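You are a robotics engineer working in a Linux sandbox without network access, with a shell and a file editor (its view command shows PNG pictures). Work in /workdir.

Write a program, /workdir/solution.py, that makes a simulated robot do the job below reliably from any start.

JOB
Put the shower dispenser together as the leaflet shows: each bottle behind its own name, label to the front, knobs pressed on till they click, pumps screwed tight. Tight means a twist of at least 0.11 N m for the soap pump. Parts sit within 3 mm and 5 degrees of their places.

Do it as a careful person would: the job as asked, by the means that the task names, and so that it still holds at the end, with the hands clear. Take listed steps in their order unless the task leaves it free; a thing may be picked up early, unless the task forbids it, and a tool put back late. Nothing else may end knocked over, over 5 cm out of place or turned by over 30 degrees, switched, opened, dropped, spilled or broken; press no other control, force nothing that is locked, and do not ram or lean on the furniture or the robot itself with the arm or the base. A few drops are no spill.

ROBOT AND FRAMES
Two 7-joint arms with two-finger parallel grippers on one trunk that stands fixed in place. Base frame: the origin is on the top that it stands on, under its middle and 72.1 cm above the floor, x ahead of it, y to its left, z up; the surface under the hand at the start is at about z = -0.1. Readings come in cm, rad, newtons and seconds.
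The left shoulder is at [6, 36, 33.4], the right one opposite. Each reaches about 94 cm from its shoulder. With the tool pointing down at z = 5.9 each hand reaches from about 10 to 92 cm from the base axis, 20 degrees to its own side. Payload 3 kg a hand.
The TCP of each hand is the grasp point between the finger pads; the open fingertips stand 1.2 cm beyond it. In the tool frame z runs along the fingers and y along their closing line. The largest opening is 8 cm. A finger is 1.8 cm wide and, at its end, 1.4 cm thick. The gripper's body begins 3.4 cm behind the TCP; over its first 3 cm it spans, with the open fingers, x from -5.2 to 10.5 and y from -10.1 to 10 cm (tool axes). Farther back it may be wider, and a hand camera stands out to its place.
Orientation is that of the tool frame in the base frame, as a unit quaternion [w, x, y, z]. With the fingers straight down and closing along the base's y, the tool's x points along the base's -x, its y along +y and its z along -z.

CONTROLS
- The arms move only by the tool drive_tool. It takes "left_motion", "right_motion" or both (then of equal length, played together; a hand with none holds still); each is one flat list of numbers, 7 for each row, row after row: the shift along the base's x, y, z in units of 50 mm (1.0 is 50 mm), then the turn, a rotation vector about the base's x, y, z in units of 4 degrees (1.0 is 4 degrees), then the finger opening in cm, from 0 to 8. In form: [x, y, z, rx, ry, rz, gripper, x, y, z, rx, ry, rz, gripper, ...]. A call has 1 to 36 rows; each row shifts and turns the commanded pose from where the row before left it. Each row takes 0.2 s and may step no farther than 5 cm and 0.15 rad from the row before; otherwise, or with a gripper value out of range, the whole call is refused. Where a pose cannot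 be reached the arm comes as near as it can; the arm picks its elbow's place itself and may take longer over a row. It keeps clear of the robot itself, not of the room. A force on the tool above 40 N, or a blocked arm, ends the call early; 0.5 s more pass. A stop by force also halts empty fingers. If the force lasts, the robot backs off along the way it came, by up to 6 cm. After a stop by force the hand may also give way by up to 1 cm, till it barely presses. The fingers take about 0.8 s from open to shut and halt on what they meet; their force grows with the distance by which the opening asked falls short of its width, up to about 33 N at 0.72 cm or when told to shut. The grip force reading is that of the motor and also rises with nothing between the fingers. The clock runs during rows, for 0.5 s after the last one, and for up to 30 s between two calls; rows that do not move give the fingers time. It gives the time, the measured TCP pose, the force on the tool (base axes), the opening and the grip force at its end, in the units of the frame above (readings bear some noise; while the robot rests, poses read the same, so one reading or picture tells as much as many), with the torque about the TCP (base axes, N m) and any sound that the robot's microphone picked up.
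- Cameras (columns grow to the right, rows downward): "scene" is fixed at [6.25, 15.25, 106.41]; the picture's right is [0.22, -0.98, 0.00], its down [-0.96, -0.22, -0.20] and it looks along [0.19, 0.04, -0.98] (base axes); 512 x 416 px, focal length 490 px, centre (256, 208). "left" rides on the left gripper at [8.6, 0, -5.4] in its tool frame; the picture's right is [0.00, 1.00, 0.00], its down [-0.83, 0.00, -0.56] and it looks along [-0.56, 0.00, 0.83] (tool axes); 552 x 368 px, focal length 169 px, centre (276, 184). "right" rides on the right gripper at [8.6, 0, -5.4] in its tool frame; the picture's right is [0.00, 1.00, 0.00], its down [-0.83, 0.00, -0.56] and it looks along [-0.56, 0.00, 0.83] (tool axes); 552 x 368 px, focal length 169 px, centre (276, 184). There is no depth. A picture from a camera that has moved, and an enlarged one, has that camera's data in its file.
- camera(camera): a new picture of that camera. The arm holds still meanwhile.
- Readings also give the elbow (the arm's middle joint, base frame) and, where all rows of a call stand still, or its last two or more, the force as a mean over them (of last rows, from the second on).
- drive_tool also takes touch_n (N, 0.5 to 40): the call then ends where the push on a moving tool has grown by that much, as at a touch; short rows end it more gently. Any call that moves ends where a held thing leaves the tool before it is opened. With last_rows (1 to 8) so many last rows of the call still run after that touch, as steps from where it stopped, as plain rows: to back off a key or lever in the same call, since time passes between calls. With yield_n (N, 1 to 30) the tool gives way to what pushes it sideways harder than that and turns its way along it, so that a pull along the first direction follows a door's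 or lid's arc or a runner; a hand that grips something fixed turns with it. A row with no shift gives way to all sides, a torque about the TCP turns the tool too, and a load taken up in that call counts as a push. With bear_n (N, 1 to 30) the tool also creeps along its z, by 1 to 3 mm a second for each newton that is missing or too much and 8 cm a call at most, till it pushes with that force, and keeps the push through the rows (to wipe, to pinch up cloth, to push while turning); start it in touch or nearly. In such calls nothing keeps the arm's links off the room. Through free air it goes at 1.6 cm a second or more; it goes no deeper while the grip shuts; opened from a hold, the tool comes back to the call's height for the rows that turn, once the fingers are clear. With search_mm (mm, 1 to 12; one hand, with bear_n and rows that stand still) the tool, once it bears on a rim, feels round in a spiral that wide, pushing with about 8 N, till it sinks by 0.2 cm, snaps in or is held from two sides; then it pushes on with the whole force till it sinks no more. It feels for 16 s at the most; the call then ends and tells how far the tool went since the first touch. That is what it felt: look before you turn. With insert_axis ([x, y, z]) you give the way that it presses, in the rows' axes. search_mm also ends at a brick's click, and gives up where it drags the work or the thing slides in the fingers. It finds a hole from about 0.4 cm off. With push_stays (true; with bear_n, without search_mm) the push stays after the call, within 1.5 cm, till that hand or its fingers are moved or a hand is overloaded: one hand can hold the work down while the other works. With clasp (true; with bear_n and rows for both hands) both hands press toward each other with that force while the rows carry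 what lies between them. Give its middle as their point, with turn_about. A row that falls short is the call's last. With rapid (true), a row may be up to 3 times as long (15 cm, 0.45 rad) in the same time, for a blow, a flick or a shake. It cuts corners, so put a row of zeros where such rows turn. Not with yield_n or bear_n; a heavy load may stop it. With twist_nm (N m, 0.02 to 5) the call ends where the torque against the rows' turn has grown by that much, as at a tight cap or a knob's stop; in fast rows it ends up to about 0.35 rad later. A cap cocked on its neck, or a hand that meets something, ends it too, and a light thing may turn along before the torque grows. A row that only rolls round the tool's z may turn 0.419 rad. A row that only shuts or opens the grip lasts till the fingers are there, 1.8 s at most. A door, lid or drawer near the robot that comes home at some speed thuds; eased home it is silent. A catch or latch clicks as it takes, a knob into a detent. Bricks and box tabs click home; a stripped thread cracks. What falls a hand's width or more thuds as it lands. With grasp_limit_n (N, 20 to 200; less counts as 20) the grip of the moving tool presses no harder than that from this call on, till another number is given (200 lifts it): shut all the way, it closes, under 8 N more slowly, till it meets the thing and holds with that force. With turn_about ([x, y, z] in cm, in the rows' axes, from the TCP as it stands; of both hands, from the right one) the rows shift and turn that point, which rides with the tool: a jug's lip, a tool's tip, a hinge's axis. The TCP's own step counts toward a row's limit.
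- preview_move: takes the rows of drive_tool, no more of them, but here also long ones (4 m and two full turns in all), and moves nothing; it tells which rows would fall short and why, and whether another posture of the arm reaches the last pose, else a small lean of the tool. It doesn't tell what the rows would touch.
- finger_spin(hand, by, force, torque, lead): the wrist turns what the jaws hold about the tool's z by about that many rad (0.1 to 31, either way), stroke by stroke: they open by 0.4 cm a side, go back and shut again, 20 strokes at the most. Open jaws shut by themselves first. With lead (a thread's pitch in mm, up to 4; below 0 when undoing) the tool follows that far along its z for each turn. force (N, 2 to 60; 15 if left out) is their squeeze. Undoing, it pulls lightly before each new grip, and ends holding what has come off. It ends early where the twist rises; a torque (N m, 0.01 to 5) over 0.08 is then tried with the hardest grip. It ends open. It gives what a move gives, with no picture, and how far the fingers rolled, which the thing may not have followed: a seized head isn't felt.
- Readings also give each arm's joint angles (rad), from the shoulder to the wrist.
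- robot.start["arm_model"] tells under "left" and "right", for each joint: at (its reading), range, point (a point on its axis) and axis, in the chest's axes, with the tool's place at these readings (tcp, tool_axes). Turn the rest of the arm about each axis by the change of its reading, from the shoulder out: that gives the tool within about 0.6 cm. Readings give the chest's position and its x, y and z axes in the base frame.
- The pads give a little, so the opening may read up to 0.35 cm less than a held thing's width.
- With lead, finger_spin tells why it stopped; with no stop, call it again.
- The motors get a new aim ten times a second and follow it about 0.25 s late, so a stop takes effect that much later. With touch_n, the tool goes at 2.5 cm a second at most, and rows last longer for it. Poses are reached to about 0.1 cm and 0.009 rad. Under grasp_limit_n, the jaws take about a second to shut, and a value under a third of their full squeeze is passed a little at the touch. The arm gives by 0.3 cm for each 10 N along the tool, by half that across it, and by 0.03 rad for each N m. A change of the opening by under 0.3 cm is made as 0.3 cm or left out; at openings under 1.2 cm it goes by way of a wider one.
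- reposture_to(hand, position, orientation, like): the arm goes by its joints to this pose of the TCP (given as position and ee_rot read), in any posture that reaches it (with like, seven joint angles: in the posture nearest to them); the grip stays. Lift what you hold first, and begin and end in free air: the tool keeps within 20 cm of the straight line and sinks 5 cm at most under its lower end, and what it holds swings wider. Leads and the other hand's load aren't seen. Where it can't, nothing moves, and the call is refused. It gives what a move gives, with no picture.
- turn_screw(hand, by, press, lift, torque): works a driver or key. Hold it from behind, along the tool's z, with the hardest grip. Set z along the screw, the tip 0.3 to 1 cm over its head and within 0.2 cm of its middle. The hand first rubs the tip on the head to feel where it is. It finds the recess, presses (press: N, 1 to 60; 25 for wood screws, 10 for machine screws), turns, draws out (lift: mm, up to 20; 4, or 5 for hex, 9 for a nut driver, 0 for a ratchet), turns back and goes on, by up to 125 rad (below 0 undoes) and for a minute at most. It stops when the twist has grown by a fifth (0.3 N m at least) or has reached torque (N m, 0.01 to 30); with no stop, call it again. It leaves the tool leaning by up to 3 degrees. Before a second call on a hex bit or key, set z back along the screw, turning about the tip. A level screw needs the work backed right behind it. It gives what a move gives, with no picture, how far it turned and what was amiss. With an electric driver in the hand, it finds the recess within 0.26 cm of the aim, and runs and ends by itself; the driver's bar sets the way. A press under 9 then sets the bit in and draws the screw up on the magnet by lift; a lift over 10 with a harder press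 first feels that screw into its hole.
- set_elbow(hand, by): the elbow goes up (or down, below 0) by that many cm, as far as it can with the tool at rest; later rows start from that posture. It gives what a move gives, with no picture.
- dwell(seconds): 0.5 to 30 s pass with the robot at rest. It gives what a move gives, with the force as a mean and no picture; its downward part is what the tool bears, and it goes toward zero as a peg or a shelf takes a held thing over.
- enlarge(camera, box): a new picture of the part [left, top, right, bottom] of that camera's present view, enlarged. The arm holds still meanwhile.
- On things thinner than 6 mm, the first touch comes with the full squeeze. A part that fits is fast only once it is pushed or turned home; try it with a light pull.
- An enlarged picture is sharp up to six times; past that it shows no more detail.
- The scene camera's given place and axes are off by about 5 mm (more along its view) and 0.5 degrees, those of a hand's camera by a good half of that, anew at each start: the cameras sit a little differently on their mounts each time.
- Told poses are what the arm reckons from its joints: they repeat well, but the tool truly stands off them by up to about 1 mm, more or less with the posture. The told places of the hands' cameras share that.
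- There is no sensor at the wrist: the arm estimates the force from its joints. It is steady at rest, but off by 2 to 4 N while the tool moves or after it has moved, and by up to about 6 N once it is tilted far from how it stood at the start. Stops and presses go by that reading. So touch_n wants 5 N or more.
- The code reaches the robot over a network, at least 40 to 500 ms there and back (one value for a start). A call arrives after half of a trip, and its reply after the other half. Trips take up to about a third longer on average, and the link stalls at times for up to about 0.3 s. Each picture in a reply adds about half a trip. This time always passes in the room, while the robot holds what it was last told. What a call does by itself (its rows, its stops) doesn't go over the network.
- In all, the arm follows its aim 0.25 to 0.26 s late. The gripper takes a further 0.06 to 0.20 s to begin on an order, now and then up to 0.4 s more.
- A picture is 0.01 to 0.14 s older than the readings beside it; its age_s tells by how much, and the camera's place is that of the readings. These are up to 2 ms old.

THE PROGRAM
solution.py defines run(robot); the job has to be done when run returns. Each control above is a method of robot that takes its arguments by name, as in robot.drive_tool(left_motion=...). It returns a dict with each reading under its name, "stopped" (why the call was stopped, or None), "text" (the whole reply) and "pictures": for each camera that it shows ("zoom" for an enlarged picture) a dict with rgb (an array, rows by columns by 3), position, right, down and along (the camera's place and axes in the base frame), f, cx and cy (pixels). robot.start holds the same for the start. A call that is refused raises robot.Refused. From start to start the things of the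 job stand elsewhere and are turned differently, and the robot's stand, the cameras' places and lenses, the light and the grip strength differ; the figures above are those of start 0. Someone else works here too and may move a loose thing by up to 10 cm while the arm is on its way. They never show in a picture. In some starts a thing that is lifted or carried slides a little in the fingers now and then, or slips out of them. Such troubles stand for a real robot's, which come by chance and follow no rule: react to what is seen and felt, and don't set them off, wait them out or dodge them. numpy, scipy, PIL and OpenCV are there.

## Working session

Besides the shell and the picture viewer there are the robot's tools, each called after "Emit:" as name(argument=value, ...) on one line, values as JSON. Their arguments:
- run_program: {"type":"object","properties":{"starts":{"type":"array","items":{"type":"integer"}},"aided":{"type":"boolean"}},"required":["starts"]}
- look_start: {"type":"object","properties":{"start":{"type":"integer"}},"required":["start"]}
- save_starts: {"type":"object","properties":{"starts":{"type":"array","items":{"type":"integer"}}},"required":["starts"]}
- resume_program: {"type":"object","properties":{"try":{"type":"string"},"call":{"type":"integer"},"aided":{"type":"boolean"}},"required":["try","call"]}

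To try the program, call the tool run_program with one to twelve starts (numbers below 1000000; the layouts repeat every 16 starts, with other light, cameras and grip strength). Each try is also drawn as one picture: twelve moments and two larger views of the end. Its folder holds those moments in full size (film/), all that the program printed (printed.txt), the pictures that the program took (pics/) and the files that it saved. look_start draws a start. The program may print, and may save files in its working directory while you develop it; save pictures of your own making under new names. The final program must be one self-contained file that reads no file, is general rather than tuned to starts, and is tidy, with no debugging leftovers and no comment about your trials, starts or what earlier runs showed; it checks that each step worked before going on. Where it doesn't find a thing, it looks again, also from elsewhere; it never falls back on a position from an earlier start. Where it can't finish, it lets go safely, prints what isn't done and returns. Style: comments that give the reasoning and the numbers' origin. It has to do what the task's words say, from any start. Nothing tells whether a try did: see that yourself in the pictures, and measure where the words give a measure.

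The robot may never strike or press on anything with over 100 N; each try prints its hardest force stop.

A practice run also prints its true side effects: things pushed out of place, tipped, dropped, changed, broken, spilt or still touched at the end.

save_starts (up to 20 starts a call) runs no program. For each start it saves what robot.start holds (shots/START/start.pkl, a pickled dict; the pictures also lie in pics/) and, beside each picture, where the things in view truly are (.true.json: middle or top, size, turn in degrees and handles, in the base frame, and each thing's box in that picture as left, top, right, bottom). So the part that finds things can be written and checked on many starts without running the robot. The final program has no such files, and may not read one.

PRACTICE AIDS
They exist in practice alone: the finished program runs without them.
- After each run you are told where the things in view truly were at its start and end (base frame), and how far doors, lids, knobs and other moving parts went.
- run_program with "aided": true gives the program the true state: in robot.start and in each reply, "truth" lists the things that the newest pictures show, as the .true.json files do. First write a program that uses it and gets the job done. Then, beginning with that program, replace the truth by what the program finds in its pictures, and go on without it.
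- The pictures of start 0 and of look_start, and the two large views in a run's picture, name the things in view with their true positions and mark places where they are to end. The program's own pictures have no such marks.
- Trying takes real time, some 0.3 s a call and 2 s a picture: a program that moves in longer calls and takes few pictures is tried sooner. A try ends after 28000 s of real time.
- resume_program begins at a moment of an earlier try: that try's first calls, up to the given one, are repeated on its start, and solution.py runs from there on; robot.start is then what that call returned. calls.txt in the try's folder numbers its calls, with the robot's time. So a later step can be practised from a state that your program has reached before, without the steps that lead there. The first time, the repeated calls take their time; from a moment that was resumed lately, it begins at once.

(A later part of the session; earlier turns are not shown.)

```bash
cd /workdir && cat src/78_handle.py src/55_kit.py src/20_parts.py
```

```text
# ---------------------------------------------------------------------------
# Taking parts and setting them down
# ---------------------------------------------------------------------------

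class Handling:
    GAPE = 1.4          # how much wider than a part the fingers open to take it
    LOOSE = 0.7         # ... and to let it go
    TOUCH = 7.0         # N; the force estimate is off by up to 4 N in motion

    def __init__(self, survey):
        self.survey, self.kit, self.eyes, self.body, self.room = survey, survey.kit, survey.eyes, survey.body, survey.room
        self.tried = []     # (hand, posture) of the ways tried with the present part

    def clear_of(self, part, pose, tool):
        """How far the hand has to go straight up to be off the part, or the part out of what it stands in."""
        fingers = apply(pose, part.shape.corners)[:, 2].max() - tool[2, 3] + 1.9
        caddy = self.kit.caddy.pose
        if min(apart(pose, caddy @ seat) for seat in part.seats) < 4:
            return max(fingers, part.entry + 0.6)
        if part.shape is PUMP and tilt(pose) < 0.5:
            return TUBE + 0.8
        return fingers

    def dips(self, hand, part, poses, holds, spare):
        """Body.dips for each pose of the part and hold on it. Equal tool poses are planned once."""
        goals = np.array(poses) @ np.array(holds)
        keys = np.round(goals[:, :3].reshape(len(goals), -1), 2) + 0.0
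        _, first, back = np.unique(keys, axis=0, return_index=True, return_inverse=True)
        costs, joints = self.body.dips(hand, goals[first], self.clear_of(part, poses[0], goals[0]),
                                       part.width + spare, self.body.surroundings(part))
        return costs[back.ravel()], joints[back.ravel()]

    def picks(self, part, cornered=False):
        """(cost, hand, hold, postures) of each way to take the part, the cheapest first."""
        found = []
        part.choose_holds(cornered)
        for hand in HANDS:
            costs, joints = self.dips(hand, part, [part.pose], [hold for _, hold in part.holds], self.GAPE)
            found += [(cost + extra, hand, hold, postures)
                      for (extra, hold), cost, postures in zip(part.holds, costs, joints) if np.isfinite(cost)]
        if not cornered and sum(pick[0] < 3 for pick in found) < 5:
            return self.picks(part, True)
        return sorted(found, key=lambda pick: pick[0])

    def costs(self, hand, part, holds, poses, spare):
        """A table of what it costs to have the part in each of these holds (rows) at each of these poses."""
        costs = self.dips(hand, part, list(poses) * len(holds), [hold for hold in holds for _ in poses], spare)[0]
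        return costs.reshape(len(holds), -1)

    def ways(self, part, picks, targets, onward=0.0):
        """Those picks with which the part can go to one of the targets, at their whole cost, the cheapest first."""
        found = []
        for hand in HANDS:
            own = [pick for pick in picks if pick[1] == hand]
            if own and len(targets):
                ends = (self.costs(hand, part, [pick[2] for pick in own], targets, self.LOOSE) + onward).min(1)
                found += [(pick[0] + end, *pick[1:]) for pick, end in zip(own, ends) if np.isfinite(end)]
        return sorted(found, key=lambda way: way[0])

    def free_spots(self, part, hands):
        """Upright poses with room all round, well within these hands' reach. A pump stands only in the rack."""
        room, body, kit = self.room, self.body, self.kit
        yaws = np.array([spin(z=heading(kit.caddy.pose) + yaw) for yaw in ALL_ROUND])
        if part.shape is PUMP:
            others = [pump.pose for pump in kit.pumps if pump.name != part.name and pump.pose is not None]
            return np.vstack([frame(hole) @ yaws for hole in apply(kit.rack.pose, RACK_HOLES)
                              if all(apart(frame(hole), pose) > 2 for pose in others)])
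        spots = apply(room.table, list(itertools.product(np.arange(-71, -15, 4), np.arange(-60, 61, 4), [room.level])))
        poses = np.array([frame(spot) @ yaws for spot in spots])
        blocks = Blocks(room.placed([part]) + [(BAR, room.bar_rest)] + body.fixed)
        gaps = blocks.gap(*carried(poses.reshape(-1, 4, 4), load_balls(part.shape, np.eye(4))), 8.0).reshape(len(spots), -1)
        unease = sum(np.maximum(np.abs(np.linalg.norm((spots - body.arms[hand].shoulder)[:, :2], axis=1) - 51) - 12, 0)
                     for hand in hands) - 2 * gaps.max(1)
        chosen = []
        for k in np.argsort(unease):
            if len(chosen) < 5 and gaps[k].max() > 2 and all(np.linalg.norm(spots[k] - spots[other]) > 9 for other in chosen):
                chosen.append(k)
        return poses[chosen][gaps[chosen] > 2]

    def stations(self, part, hand):
        """Poses in which this hand might stand the part, and what it would cost to get it from each to its seat."""
        upright = copy.copy(part)
        upright.width, holds = part.usual
        extras, holds = (np.array(column) for column in zip(*holds))
        seats = [self.kit.caddy.pose @ seat for seat in self.kit.free_seats(part)]
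        poses, costs = [], []
        for taker in HANDS:
            spots = self.free_spots(part, {hand, taker})
            if len(spots):
                onward = extras + self.costs(taker, upright, holds, seats, self.LOOSE).min(1)
                best = np.argsort(onward)[:3]
                poses += list(spots)
                costs += list((onward[best, None] + self.costs(taker, upright, holds[best], spots, self.GAPE)).min(0))
        # A spot with no known way on is still better than none.
        return poses, np.minimum(costs, 20)

    def best_first(self, ways):
        """Up to eight of the ways. Each one tried counts against those like it, so that retries differ."""
        ways = list(ways)
        for _ in range(min(8, len(ways))):
            way = ways.pop(int(np.argmin([
                cost + 0.7 * sum(hand == used and np.abs(postures[0] - joints).max() < 0.4 for used, joints in self.tried)
                for cost, hand, _, postures in ways])))
            self.tried.append((way[1], way[3][0]))
            yield way

    def way_in(self, hand, part, pose, hold, joints, spare):
        """Postures from travelling height down to the hold on the part, or None."""
        body = self.body
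        balls = np.vstack([HAND_BALLS, finger_balls(part.width + spare)])
        way = body.way_out(hand, joints[1], balls, self.room.blocks([part], [(part.shape, pose)]),
                           load_balls(part.shape, inverse(hold)), body.surroundings(part))
        return way and [*way[::-1], joints[0]]

    def come_near(self, hand, way):
        """Travel to the start of a way in. Its tool poses from there, or None if the robot won't go it."""
        if way is None:
            return None
        rolled = [way[-1] + angle * (np.arange(7) == 6) for angle in ALL_ROUND[::3]]
        try:
            self.body.travel(hand, way[0], [joints for leg in zip(way, way[1:]) for joints in np.linspace(*leg, 3)] + rolled)
        except NoWay as reason:
            print('   no way', reason) #DEV
            return None
        poses = list(self.body.arms[hand].tool_pose(way))
        return poses[1:] if self.body.can_glide(hand, poses[1:] + poses[-2::-1]) else None

    def approach(self, part, ways):
        """Bring open fingers over the part, in the first of these ways that the robot can go: (hand, hold)."""
        body = self.body
        for cost, hand, hold, joints in self.best_first(ways):
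            print('take', part.name, hand, round(cost, 2), P(hold), joints[0]) #DEV
            poses = self.come_near(hand, self.way_in(hand, part, part.pose, hold, joints, self.GAPE))
            if poses:
                break
        else:
            raise NoWay(f"the {part.name} is out of reach")
        body.set_opening(hand, part.width + self.GAPE)
        view = self.eyes.wide(hand)
        if part.seat is None:
            self.survey.confirm(part, view, roughly=True)
        for gone in self.survey.review(view):
            raise Trouble(f"the {gone.name} is not where it was")
        body.descend(hand, poses[:-1])
        print('   legs', len(poses), 'drift', body.joints(hand) - joints[1]) #DEV
        return hand, hold

    def grip(self, hand, part, hold):
        """Go down to the hold from straight above it, and shut the fingers."""
        body, goal = self.body, part.pose @ hold
        body.glide_exactly(hand, shift(z=body.tool(hand)[2, 3] - goal[2, 3]) @ goal, 0.08)
        body.step_to(hand, goal, speed=2.5, touch_n=self.TOUCH)
        if apart(body.tool(hand), goal) > 0.25:
            raise Trouble(f"the fingers met something on their way round the {part.name}")
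        grip = inverse(body.tool(hand)) @ part.pose
        # At full speed the jaws would hit the dish's thin rim with a jolt.
        body.set_opening(hand, 0, wait=3, grasp_limit_n=30.0 if part.shape is DISH else 200.0)
        print('   width', body.opening(hand)) #DEV
        if not -0.5 < body.opening(hand) - part.width < 0.3:
            raise Trouble(f"the fingers did not close on the {part.name}")
        body.load[hand] = part, grip

    def take(self, part, ways):
        """Grip and lift the part. Returns the hand."""
        hand, hold = self.approach(part, ways)
        self.survey.confirm(part, self.eyes.close(hand, part.corners(), 2.0))
        self.grip(hand, part, hold)
        self.body.rise(hand)
        self.measure_grip(hand)
        return hand

    def measure_grip(self, hand):
        """See how the part really sits in the fingers. The pads leave it little play but along their faces."""
        body, (part, grip) = self.body, self.body.load[hand]
        body.settle()
        tool = body.tool(hand)
        part.pose = tool @ grip
        view = self.eyes.close(hand, part.corners(), 1.0)
        spread = (0.3, 0.05, 0.1, 0.02, 0.05, 0.05 if part.period else 0)
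        part.pose, support = self.eyes.measure(part, part.pose, [view], spread, (0.6, 0.2, 0, 0), axes=tool)
        body.load[hand] = part, inverse(tool) @ part.pose
        d = body.load[hand][1] @ inverse(grip); print('   grip', d[:3, 3], np.degrees(turn_vector(d[:3, :3])), round(support, 2)) #DEV
        show(view, [(part.shape, part.pose)], 'grip') #DEV

    def bring(self, hand, targets, onward=0.0):
        """Carry the load to just over the handiest of these poses; returns its index."""
        part, grip = self.body.load[hand]
        raised = [shift(z=0.2) @ target for target in targets]
        costs, joints = self.dips(hand, part, raised, [inverse(grip)], self.LOOSE)
        costs += onward
        for _, _, k, _ in self.best_first((costs[k], hand, k, joints[k]) for k in np.flatnonzero(np.isfinite(costs))):
            poses = self.come_near(hand, self.way_in(hand, part, raised[k], inverse(grip), joints[k], self.LOOSE))
            if poses:
                self.body.descend(hand, poses[:-1])
                print('   legs', len(poses), 'drift', self.body.joints(hand) - joints[k, 1], joints[k, 1]) #DEV
                return k
        raise NoWay(f"the {part.name} cannot be brought to its place as it is held")

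    def hold_at(self, hand, pose):
        self.body.glide_exactly(hand, pose @ inverse(self.body.load[hand][1]))

    def lower(self, hand, pose, beyond=0.5, force=TOUCH, speed=1.5):
        """Let the load down toward a pose until it meets something. Returns how far above it that is."""
        part = self.body.load[hand][0]
        self.body.step(hand, UP * (pose[2, 3] - part.pose[2, 3] - beyond), speed=speed, touch_n=force)
        print('   lowered', P(inverse(pose) @ part.pose), self.body.force(hand), bool(self.body.readings["stopped"])) #DEV
        return part.pose[2, 3] - pose[2, 3]

    def set_down(self, hand):
        """Stand the load on the table or in the rack, to take it anew from there."""
        part = self.body.load[hand][0]
        spots, onward = self.stations(part, hand)
        spot = spots[self.bring(hand, spots, onward)]
        print('   station', P(spot)) #DEV
        self.measure_grip(hand)
        self.hold_at(hand, shift(z=1.0 - part.shape.corners[:, 2].min()) @ spot)
        if self.lower(hand, spot, speed=2.0) > 0.4:
            raise Trouble(f"something is under the {part.name}")
        self.body.release(hand, self.GAPE)
        part.pose = spot
        self.body.rise(hand)


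# ---------------------------------------------------------------------------
# The kit: how each part is held and where it belongs
# ---------------------------------------------------------------------------

def pointing_down(yaw, pitch=0.0):
    """Tool axes with the fingers down. The hand camera looks along the heading yaw; pitch lowers its gaze."""
    return spin(z=yaw) @ spin(y=np.pi + pitch)


ALL_ROUND = rad(np.arange(0, 360, 30))
HALF_TURNS = (0, np.pi)
# A hand may lean about its closing line, which helps near an arm's foot and beside tall things.
LEANS = (0, 0.3, -0.3, 0.6, -0.6)
FINE_LEANS = (*LEANS, 0.15, -0.15, 0.45, -0.45, 0.8, -0.8)


def holds_at(places, yaws, leans=LEANS):
    """(cost, tool pose in the part's frame) for each (x, y, z, cost) place of the grasp point."""
    return [(cost + 3 * abs(lean), shift(x, y, z) @ pointing_down(yaw, lean))
            for x, y, z, cost in places for yaw in yaws for lean in leans]


def lying(shape, tip=np.pi / 2, roll=0.0):
    """The pose of a shape that has fallen over, on the table's top and centred on the origin."""
    pose = spin(y=tip) @ spin(z=roll)
    corners = apply(pose, shape.corners[shape.corners[:, 2] >= 0])
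    return shift(*-corners.mean(0)[:2], -corners[:, 2].min()) @ pose


# A round part that has fallen over is taken by its neck, flank or collar: the width there, and the grasp
# point's height on the part and distance over its axis, which keeps the fingertips off the table.
FALLEN_HOLDS = {BOTTLE: (2.4, 10.7, 0.0), KNOB: (1.9, 1.5, 0.55), PUMP: (3.2, 1.55, 0.2)}
# Less good holds for tight corners: a knob off the pads' middle, a bottle from the side.
SPARE_HOLDS = {KNOB: [(cost, spin(z=yaw) @ hold) for yaw in rad(np.arange(0, 360, 6)) for cost, hold in
                      holds_at([(x, 0, 1.65, 1.0) for x in (0.5, -0.5)], [0], np.arange(-0.9, 0.91, 0.15))],
               BOTTLE: holds_at([(0, 0, 10.7, 0)], ALL_ROUND + rad(15), (*LEANS, 0.9, -0.9, -1.2))}


class Part(Thing):
    """A thing that goes into the dispenser."""

    def __init__(self, name, shape, colour, rests, period, width, holds, seats, entry):
        super().__init__(name, shape, colour, rests, period)
        self.usual = width, holds
        self.width = width          # between the fingers
        self.holds = holds
        self.seats = seats          # poses in the caddy's frame, all equally right
        self.entry = entry          # how far above its seat it can first touch something
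        self.seat = None            # its pose in the caddy's frame, once it is in there
        self.done = False           # seen in its seat and, for a knob or a pump, made fast
        self.doubts = 0             # how often it has looked wrong there
        self.clicked = False        # of a knob
        self.turned = 0.0           # of a pump: how far down its thread it is (rad)
        self.clues = np.zeros(4)    # of a bottle, for each side from the front on: 1 has the label, -1 is bare

    def choose_holds(self, cornered):
        """A fallen part is taken with the hand leaning toward its top, so that the hand can also stand it up."""
        self.width, self.holds = self.usual
        if cornered:
            self.holds = self.holds + SPARE_HOLDS.get(self.shape, [])
        if self.shape in FALLEN_HOLDS and tilt(self.pose) > 0.5:
            self.width, z, over = FALLEN_HOLDS[self.shape]
            top = spin(z=np.arctan2(self.pose[2, 1], self.pose[2, 0])) @ shift(over, 0, z)
            self.holds = [(abs(lean - 0.8), top @ pointing_down(yaw, lean * np.cos(yaw)))
                          for yaw in HALF_TURNS for lean in (0.55, 0.7, 0.85, 1.0, 1.2, 1.4)]

    @property
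    def facing(self):
        """Whether it is known which side is its front."""
        return self.shape is not BOTTLE or self.clues[0] > self.clues[1:].max() + 0.3

    @property
    def is_ready(self):
        """Whether it can go to its seat in the holds chosen. A pump is screwed on by its head only."""
        return self.facing and (self.shape is not PUMP or self.width == self.usual[0])


class Kit:
    def __init__(self):
        upright = [np.eye(4)]
        self.leaflet = Thing("leaflet", LEAFLET, "print", upright)
        self.caddy = Thing("caddy", CADDY, "dark", upright)
        self.rack = Thing("rack", RACK, "wood", upright)
        # No finger fits between the seated dish and the wall behind it, so it is pinched by its front rim,
        # with the fingertips 0.3 cm above the caddy's lip.
        self.dish = Part("drip dish", DISH, "pale", upright, np.pi, 0.3,
                         holds_at([(x, y, 1.8, abs(x) / 5) for x in (0, 3.5, -3.5, 7, -7) for y in (1.85, -1.85)],
                                  HALF_TURNS, FINE_LEANS),
                         [shift(0, DISH_Y, FLOOR) @ spin(z=yaw) for yaw in HALF_TURNS], 3.3)
        # By the neck, so that the hand may face any way. The name plates will give the seats.
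        self.bottles = [Part(f"{name} bottle", BOTTLE, colour, [*upright, lying(BOTTLE)], np.pi / 2, 2.4,
                             holds_at([(0, 0, 10.7, 0)], ALL_ROUND), [], 4.0) for colour, name in BOTTLE_NAMES.items()]
        # The fingertips stay above its underside, which comes to lie on the bottles.
        self.bar = Part("locking bar", BAR, "pale", [shift(z=BAR_REST), np.eye(4)], np.pi, 4.0,
                        holds_at([(x, 0, 1.33, abs(x) / 2) for x in (0, 1.5, -1.5, 5.3, -5.3)], HALF_TURNS, FINE_LEANS),
                        [shift(0, ROW_Y, SHOULDER) @ spin(z=yaw) for yaw in HALF_TURNS], 2.9)
        self.knobs = [Part(f"{nth} knob", KNOB, "pale", [*upright, lying(KNOB)], 0, 1.9,
                           holds_at([(0, 0, 1.5, 0)], rad(np.arange(0, 360, 10)), FINE_LEANS),
                           [shift(x, ROW_Y, SHOULDER + BAR_THICK) @ spin(z=yaw)
                            for x in (-POST_X, POST_X) for yaw in ALL_ROUND], 1.4) for nth in ("first", "second")]
        # By the head, with the nozzle between the fingers: at the collar they would sweep into the knobs.
        self.pumps = [Part(f"{nth} pump", PUMP, "dark", [shift(z=RACK_HIGH)], 2 * np.pi, 2.3,
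                           holds_at([(0, 0, 4.0, 0)], rad([90, -90]), (0,))
                           + holds_at([(0, 0, 4.0, 0.5)], rad([65, 90, 115, -65, -90, -115])),
                           [shift(x, ROW_Y, THREAD_TOP) for x in (-PITCH, 0, PITCH)], TUBE + 1.2)
                      for nth in ("first", "second", "third")]
        self.parts = [self.dish, *self.bottles, self.bar, *self.knobs, *self.pumps]     # in the leaflet's order
        self.things = [self.leaflet, self.caddy, self.rack, *self.parts]

    def seated(self):
        return [part for part in self.parts if part.seat is not None]

    def free_seats(self, part):
        taken = [other.seat for other in self.seated() if other is not part and other.shape is part.shape]
        return [seat for seat in part.seats if all(apart(seat, other) > 2 for other in taken)]

    def put(self, part, seat):
        part.seat, part.pose = seat, self.caddy.pose @ seat

    def move_caddy(self, pose):
        self.caddy.pose = pose
        for part in self.seated():
            part.pose = pose @ part.seat


# ---------------------------------------------------------------------------
# The parts. Sizes (cm) are measured from calibrated close-up pictures.
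# A part's origin is under its middle, x runs along it and -y is its front.
# ---------------------------------------------------------------------------

FLOOR = 0.8                 # of the caddy's pockets
ROW_Y = 2.25                # the line of pockets and posts
PITCH = 6.8                 # from pocket to pocket
POST_X = 10.8
SHOULDER = 9.8              # of the seated bottles: the bar lies on it
BAR_THICK = 0.8
BAR_REST = 0.9              # height of the wooden rest that the bar comes on
BOTTLE_HIGH = 11.9
KNOB_HIGH = 2.0
FINGERTIP = 1.2             # beyond the grasp point
DISH_Y = -2.85
RACK_HIGH = 9.4             # the pumps' collars stand on the rack's top
PUMP_TOP = 4.5              # above the collar's lower rim, which is the pump's origin
TUBE = 8.8                  # below it
THREAD_TOP = 11.5           # height of the collar's rim in the caddy where the thread takes it
LEAD = 0.3                  # of the thread, per turn
THREAD = 4 * np.pi          # it is two turns long, so the nozzle ends as it was set on

CADDY = Shape([
    box(-12, 12, -5.55, 5.55, 0, 0.55),
    box(-9.8, 9.8, -0.77, -0.43, 0.3, 4.1),
    box(-9.8, 9.8, 4.95, 5.25, 0.3, 4.75),
    box(-9.7, 9.7, -5.15, -4.95, 0.3, 1.0),
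    *[solid for s in (1, -1) for solid in (
        box(s * 2.7, s * 4.1, -0.5, 5.0, 0.3, 3.45),
        box(s * 9.5, s * 9.79, -0.5, 5.0, 0.3, 3.45),
        box(s * 9.5, s * 9.69, -5.0, -0.6, 0.3, 1.0),
        lathe([(0.6, 0.3), (0.6, 9.7)], s * POST_X, ROW_Y, 20),
        lathe([(0.4, 9), (0.4, 11.65), (0.26, 11.95)], s * POST_X, ROW_Y, 20))]], 0.5)
# Openings are drawn as thin lids, which gives their rims as edges.
DISH = Shape([rounded(9.4, 2.0, 0.5, [(0.2, 0), (0, 0.4), (0, 1.4), (0.1, 1.5)]),
              rounded(9.08, 1.68, 0.2, [(0, 1.45), (0, 1.501)])])
BOTTLE = Shape([rounded(2.6, 2.6, 0.5, [(0.49, 0), (0.25, 0.07), (0.07, 0.25), (0, 0.5),
                                        (0, 8.5), (0.07, 8.75), (0.25, 8.93), (0.49, 9)]),
                lathe([(1.2, 8.5), (1.2, 11.8), (1.1, BOTTLE_HIGH)]),
                lathe([(0.89, 11.85), (0.89, BOTTLE_HIGH + 0.001)])], 0.25)
BAR = Shape([box(-12, 12, -2, 2, 0, BAR_THICK),
             *[lathe([(r, 0.75), (r, BAR_THICK + 0.001)], x)
               for x, r in ((-POST_X, 0.46), (-PITCH, 1.29), (0, 1.29), (PITCH, 1.29), (POST_X, 0.46))]])
KNOB = Shape([lathe([(0.95, 0), (0.95, 1.55), (0.8, 1.83), (0.4, KNOB_HIGH)])], 0.12)
PUMP = Shape([lathe([(1.6, 0), (1.6, 1.8), (1.42, 2.1)]),
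              lathe([(0.44, 1), (0.44, 3.6)]),
              lathe([(1.15, 3.3), (1.15, 4.4), (1.06, PUMP_TOP)]),
              box(-0.39, 0.39, -3.58, -0.5, 3.75, 4.3),
              lathe([(0.25, -TUBE), (0.25, 1)], sides=12)], 0.2)
NOZZLE = Shape(PUMP.solids[3:4], 0.2)
RACK_HOLES = [(x, 0, RACK_HIGH) for x in (-7, 0, 7)]
RACK = Shape([box(-10.5, 10.5, -2.1, 2.1, 8.5, RACK_HIGH),
              box(-10.49, -9.5, -2.09, 2.09, 0, 9), box(9.5, 10.49, -2.09, 2.09, 0, 9),
              *[lathe([(0.58, z - 0.05), (0.58, z + 0.001)], x) for x, _, z in RACK_HOLES]], 0.4)
LEAFLET_SHEET = Shape([box(-21, 21, 0, 0.2, 0, 30.4)], 30)
LEAFLET_LEAN = shift(0, -9.65, 0.15) @ spin(x=rad(-30))
LEAFLET = Shape([apply(LEAFLET_LEAN, LEAFLET_SHEET.corners)], 1.5)

# One finger, from its pad's face (y = 0) outward, in tool axes: dark pad, metal tip, shank.
FINGER = Shape([np.array([(s * x, y, z) for s in (1, -1) for x, y, z in corners]) for corners in (
    ((0.88, 0, -0.54), (1.09, 0.83, -0.71), (0.88, 0, 0.8), (0.7, 0, 1.11), (0.4, 0, 1.21),
     (1.09, 0.83, 0.74), (0.85, 0.83, 1.0)),
    ((1.08, 0.8, -0.7), (1.08, 1.29, -0.7), (1.08, 0.8, 0.74), (1.08, 1.29, 0.64), (0.85, 1.25, 0.95)),
    ((1.07, 0.69, -0.72), (1.07, 1.43, -0.72), (1.07, 1.85, -2.6), (1.07, 2.6, -2.6),
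     (1.07, 1.85, -3.7), (1.07, 2.6, -3.7)))], 0.08)
PALM = Shape([box(-2.2, 2.2, -30, 30, -9, -3.55)], 9)
```

```bash
cd /workdir && cat src/75_survey.py
```

```text
# ---------------------------------------------------------------------------
# Keeping track of where things are
# ---------------------------------------------------------------------------

def patch(half_wide, y, low, high):
    """Sample points on an upright face."""
    return np.array([(x, y, z) for x in np.linspace(-half_wide, half_wide, 9) for z in np.linspace(low, high, 5)])


class Survey:
    """Finds the kit on the table, and keeps the things' poses up to date."""

    FOUND = 0.3         # a search score that only the thing itself reaches
    SEEN = 0.5          # a rightly placed shape finds over 0.6 of its edges, a misplaced one under 0.4

    def __init__(self, kit, eyes):
        self.kit, self.eyes, self.body, self.room = kit, eyes, eyes.body, eyes.room
        self.first = [eyes.view(picture, camera) for camera, picture in eyes.robot.start["pictures"].items()]

    def begin(self):
        """Find the table, calibrate the cameras, and find all things. What stands tall comes first."""
        kit, room, eyes = self.kit, self.room, self.eyes
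        room.table, room.width = find_table(self.first)
        views = self.overview()
        for hand in HANDS:
            eyes.find_fingers(hand, [view for view in self.first + views if view.camera == hand])
        room.table, room.width = find_table([view for view in self.first + views if view.camera != "scene"])
        views += [view for view in self.first if view.camera == "scene"]
        dump('survey.pkl', [raw(v) for v in views]) #DEV
        self.find((kit.leaflet, kit.caddy), views)
        self.locate(kit.leaflet, kit.caddy)
        room.cruise = BOTTLE_HIGH
        views += self.calibrate()
        for part in kit.parts:
            part.lose()
        self.find((*kit.bottles, kit.bar, kit.dish, *kit.pumps), views)
        self.locate(*kit.bottles, kit.bar, kit.dish, *kit.pumps)
        self.find_rack(views)
        self.find(kit.knobs, views)
        self.locate(*kit.knobs)
        if not kit.bottles[0].seats and not self.look_from_sides(kit.caddy, self.read_names):
            raise Trouble("the names on the caddy could not be read")
        room.bar_rest = kit.bar.pose
        for t in kit.things: print(t.name, P(t.pose), getattr(t, 'facing', '')) #DEV

    def overview(self):
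        """Pictures nearly straight down, from over four spots of the table."""
        room, eyes, views = self.room, self.eyes, []
        for hand, across in (("left", 30), ("right", -4), ("right", -32), ("left", 10)):
            yaws = heading(room.table) + rad([-50, -25, 0, 25, 50])
            if eyes.stand_over(hand, apply(room.table, (-46, across, 0)), (44, 50), yaws, (0.3, 0.5), (0, 0.15)):
                views.append(eyes.wide(hand))
        return views

    def hands_for(self, spot):
        """An empty hand first, then the one with the spot nearer to the middle of its reach."""
        body = self.body
        return sorted(HANDS, key=lambda hand: (body.load[hand] is not None,
                                               abs(np.linalg.norm((spot - body.arms[hand].shoulder)[:2]) - 48)))

    def looks(self, thing):
        """Fresh pictures: of where the thing last was, then of the whole table, spot by spot."""
        eyes, room = self.eyes, self.room
        spots = [apply(room.table, (deep, across, 0)) for across in (0, -26, 26, -52, 52) for deep in (-52, -28)]
        if thing.last_seen is not None:
            spots = [thing.last_seen] + sorted(spots, key=lambda spot: np.linalg.norm(spot - thing.last_seen))
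        for spot in spots:
            for hand in self.hands_for(spot):
                if eyes.stand_over(hand, spot, (30, 36, 44), heading(room.table) + rad(np.arange(-90, 91, 30)), (0.2, 0.45),
                                   (0, 0.2)):
                    yield [eyes.wide(hand), eyes.wide("scene")]
                    break

    def locate(self, *things):
        """Go looking for those of the things whose place isn't known."""
        for thing in things:
            if thing.pose is None:
                for views in self.looks(thing):
                    self.review(views[0])
                    self.find([thing], views, thing.rests)
                    if thing.pose is not None:
                        break
                else:
                    raise Trouble(f"the {thing.name} is nowhere to be seen")

    def review(self, view):
        """Check the loose things that this picture shows well. Returns those that are no longer there."""
        held = [load[0] for load in self.body.load.values() if load]
        gone = []
        for part in self.kit.parts:
            if part.pose is not None and part.seat is None and part not in held:
                score, share = likeness(view, part, part.pose, self.eyes.hidden(view, part))
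                sight = view.pose[:3, 3] - part.middle
                if share > 0.7 and np.linalg.norm(sight) < min(40, 2.2 * sight[2]):
                    if score < 0.35: print('   review', part.name, round(score, 2), round(share, 2)) #DEV
                    if score < 0.15:
                        gone.append(part)
        for part in gone:
            part.lose()
        return gone

    def find(self, things, views, rests=None):
        for thing in things:
            score, pose = self.eyes.search(thing, views, rests)
            print('find', thing.name, round(score, 2), P(pose)) #DEV
            if score > self.FOUND:
                self.note(thing, pose, views)
            else:
                thing.lose()

    def confirm(self, part, view, roughly=False):
        """Measure the part anew, and raise Trouble unless it is about where it was taken to be."""
        planned = part.pose
        if roughly:
            score, share = likeness(view, part, planned, self.eyes.hidden(view, part))
            if share < 0.6 or score > 0.55:
                return
        self.find([part], [view], [min(part.rests, key=lambda rest: np.abs(rest[2] - planned[2]).sum())])
        show(view, [(part.shape, planned if part.pose is None else part.pose)], 'pick') #DEV
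        if part.pose is None or apart(part.pose, planned) > 1.2 or angle_between(part.pose, planned) > 0.25 + 3 * roughly:
            raise Trouble(f"the {part.name} is not where it was")
        if roughly:
            part.pose = planned

    def note(self, thing, pose, views):
        """Take a newly found pose. Of those that look alike, keep the one nearest to the old."""
        stayed = thing.pose is not None and apart(pose, thing.pose) < 1.2
        if stayed:
            turned = heading(inverse(thing.pose) @ pose)
            pose = pose @ spin(z=(wrap(turned, thing.period) if thing.period else 0) - turned)
            stayed = angle_between(pose, thing.pose) < 0.25
        thing.pose = pose
        if thing.shape is CADDY:
            self.kit.move_caddy(pose)
        if thing.shape is BOTTLE:
            thing.clues *= stayed
            self.read_label(thing, views)

    def find_rack(self, views):
        """The rack is as brown as the table, so it is found from the pumps that stand in it."""
        kit = self.kit
        spots = np.array([pump.pose[:2, 3] for pump in kit.pumps])
        along = np.linalg.svd(spots - spots.mean(0))[2][0]
        guess = shift(*spots.mean(0), self.room.level) @ spin(z=np.arctan2(along[1], along[0]))
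        kit.rack.pose = self.eyes.measure(kit.rack, guess, views, (0.3, 0.3, 0, 0, 0, 0.03), (0.4, 0))[0]
        for pump in kit.pumps:
            pump.bearers = [kit.rack]

    def calibrate(self):
        """Both hand cameras see their own fingers, and the caddy from its front left and front right."""
        eyes, caddy, fingers, views, around = self.eyes, self.kit.caddy, [], [], []
        before = {hand: eyes.mount_error[hand].copy() for hand in HANDS}
        for hand in HANDS:
            front = heading(caddy.pose) + np.pi / 2
            for yaws, behind in (((-75, -55, -35), (0.1, 0.4, 0.7)), ((10, 30, 50), (0.6, 0.8))):
                if eyes.stand_over(hand, caddy.middle, (23, 27), front + rad(yaws), (-0.2, 0, 0.25), behind) \
                        or eyes.stand_over(hand, caddy.middle, (25, 32), front + 2 * rad(yaws)):
                    views.append(eyes.close(hand, caddy.corners(), 1.5))
                fingers += eyes.finger_views(hand)
            around.append(eyes.wide(hand))
        dump('cal.pkl', [[raw(v) for v in vs] for vs in (fingers, views, around)]) #DEV
        support = eyes.calibrate(fingers, caddy, views) if views else 0
        print('cal', support, {h: np.round(e * [1, 1, 1, 57, 57, 57], 2) for h, e in eyes.mount_error.items()}, P(caddy.pose)) #DEV
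        if support < self.SEEN:
            for hand in HANDS:
                eyes.mount_error[hand][:] = before[hand]
            caddy.lose()
            raise Trouble("the pictures of the caddy do not agree")
        self.room.level = caddy.pose[2, 3]
        self.read_names(views)
        return around

    def face_colour(self, thing, pose, points, colour, views):
        """How much a face that looks along -y has this colour, and how many pixels show it."""
        total = pixels = 0.0
        spots = apply(pose, points)
        for view in views:
            sight = view.pose[:3, 3] - spots.mean(0)
            slant = -unit(sight) @ pose[:3, 1]
            shown = view.shows(spots, self.room.placed([thing]))
            shown &= sample(view.robot.astype(np.uint8), view.project(spots)) == 0
            if slant > 0.2 and shown.mean() > 0.5 and view.camera != "scene":
                area = np.ptp(points, axis=0)[[0, 2]].prod() * slant * shown.mean() * view.f ** 2 / (sight @ sight)
                total += area * sample(view.colours[colour], view.project(spots[shown])).mean()
                pixels += area
        return total / max(pixels, 1e-6), pixels

    def read_names(self, views):
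        """Each name plate has the colour of its bottle."""
        caddy, bottles = self.kit.caddy, self.kit.bottles
        shares = np.array([[self.face_colour(caddy, caddy.pose @ shift(x), patch(2.7, -0.8, 2.9, 3.7), bottle.colour,
                                             views)[0] for x in (-PITCH, 0, PITCH)] for bottle in bottles])
        print('names', shares.round(2).tolist()) #DEV
        order = max(itertools.permutations(range(3)), key=lambda slots: shares[range(3), slots].sum())
        if np.sort(shares[range(3), order])[1] > 0.25:
            for bottle, slot in zip(bottles, order):
                bottle.seats = [shift((slot - 1) * PITCH, ROW_Y, FLOOR)]
        return bool(bottles[0].seats)

    def read_label(self, bottle, views):
        """Turn the bottle's pose so that -y is the side most likely to have the label."""
        sides = [bottle.pose @ spin(z=k * np.pi / 2) for k in range(4)]
        bare, pixels = np.array([self.face_colour(bottle, side, patch(1.5, -2.62, 5.3, 7.2), bottle.colour, views)
                                 for side in sides]).T
        # A few pixels can mislead; some hundreds settle it.
        clues = (1 - 2 * bare) * np.minimum(pixels / 400, 1)
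        clues = np.where(np.abs(clues) > 0.8 * np.abs(bottle.clues), clues, bottle.clues)
        print('   label', bottle.name, bare, pixels.round(), clues) #DEV
        front = int(np.argmax(clues + (0.1, 0, 0, 0)))
        bottle.pose, bottle.clues = sides[front], np.roll(clues, -front)

    def look_from_sides(self, thing, done):
        """Take oblique pictures of a thing, going round from the robot's side, until done(views)."""
        eyes, views = self.eyes, []
        for side in (0, 90, -90, 180):
            yaws = heading(self.room.table) + rad(side + np.array([0, 25, -25]))
            for hand in self.hands_for(thing.middle):
                if eyes.stand_over(hand, thing.middle, (23, 30), yaws, (-0.2, 0.1), (0.45, 0.7)):
                    views.append(eyes.close(hand, thing.corners(), 2.0))
                    if done(views):
                        return True
                    break
        return False

    def find_label(self, bottle):
        def seen(views):
            self.find([bottle], views[-1:])
            return bottle.pose is None or bottle.facing

        if not bottle.facing:
            self.look_from_sides(bottle, seen)
        if bottle.pose is None or not bottle.facing:
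            raise Trouble(f"the label of the {bottle.name} was not seen")

    def measure_caddy(self, hand, good_view=False):
        """A partial view tells the caddy's heading badly, so it keeps the old one unless it has plainly been moved."""
        caddy, eyes = self.kit.caddy, self.eyes
        views, riders = [eyes.close(hand, caddy.corners(), 1.0)], self.kit.seated()
        pose, support = eyes.measure(caddy, caddy.pose, views, (0.5, 0.5, 0.03, 0, 0, 0.05 if good_view else 0.001),
                                     (0.4, 0.15, 0), riders=riders)
        moved, better = eyes.measure(caddy, caddy.pose, views, (2, 2, 0.03, 0, 0, 0.2), (1.8, 0.9, 0.4, 0), riders=riders)
        print('   caddy', P(inverse(caddy.pose) @ pose), round(support, 2), P(inverse(caddy.pose) @ moved), round(better, 2)) #DEV
        if max(support, better) < self.SEEN:
            for thing in (caddy, *riders):
                thing.lose()
            raise Trouble("the caddy is not where it was")
        self.kit.move_caddy(moved if better > support + 0.06 else pose)
        show(views[0], [(t.shape, t.pose) for t in [caddy, *self.kit.seated()]], 'caddy', self.room) #DEV

    def view_seated(self, part):
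        """A close picture of a part in the caddy: best from the front, but a pump from the side, where its nozzle shows."""
        front = heading(self.kit.caddy.pose) + np.pi / 2
        best = ((55, 70, 85), (0.1, 0.3)) if part.shape is PUMP else ((5, 20, 40), (0.45, 0.65))
        signs = (-1) ** part.doubts if part.doubts else (1, -1)
        for sides, behind in (best, ((30, 50, 70, 100), (0, 0.25, 0.5))):
            for hand in sorted(HANDS, key=lambda hand: apart(self.body.tool(hand), part.pose)):
                if self.eyes.stand_over(hand, part.middle, (25, 30), front + rad(np.outer(signs, sides).ravel()),
                                        (-0.1, 0.2), behind):
                    self.body.set_opening(hand, 8)
                    self.measure_caddy(hand, good_view=True)
                    return self.eyes.close(hand, part.corners()[part.corners()[:, 2] > part.pose[2, 3] - 1], 1.5)
        raise NoWay(f"no hand can get a view of the {part.name}")

    def nozzle_lag(self, pump, view):
        """How far a seated pump has stayed behind the turn that the fingers gave it."""
        body = [(Shape(PUMP.solids[:3]), pump.pose)]
        hidden = view.robot | covered(view, body + [(PUMP, other.pose) for other in self.kit.pumps
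                                                    if other.seat is not None and other is not pump])
        nozzle = Thing("nozzle", NOZZLE, "dark", [])
        sighting = Sighting(view, NOZZLE, lambda x: inverse(view.pose) @ pump.pose @ spin(z=x[0]), body)
        # The nozzle meets a finger at 47 degrees, so it cannot lag much more than that.
        angles = rad(np.arange(-16, 65, 2))
        scores = [sighting.support([angle]) + np.prod(likeness(view, nozzle, pump.pose @ spin(z=angle), hidden))
                  for angle in angles]
        print('   nozzle', np.round(scores, 1)[::2]) #DEV
        return fit([sighting], [1.0], (0.2, 0), angles[[np.argmax(scores)]])[0]

    def is_in_seat(self, part, view):
        """Whether the picture shows the part where it should be, within the 3 mm and 5 degrees allowed."""
        spread = (0.5, 0.5, 0.2, 0.02, 0.02, 0.1 if part.period else 0)
        pose, support = self.eyes.measure(part, part.pose, [view], spread, (0.5, 0.2, 0))
        print('   seat', part.name, P(inverse(part.pose) @ pose), round(support, 2)) #DEV
        show(view, [(part.shape, pose)], 'seat') #DEV
        if part.shape is BOTTLE:
            self.read_label(part, [view])
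        return support > 0.35 and apart(pose, part.pose) < 0.3 and angle_between(pose, part.pose) < rad(5)
```

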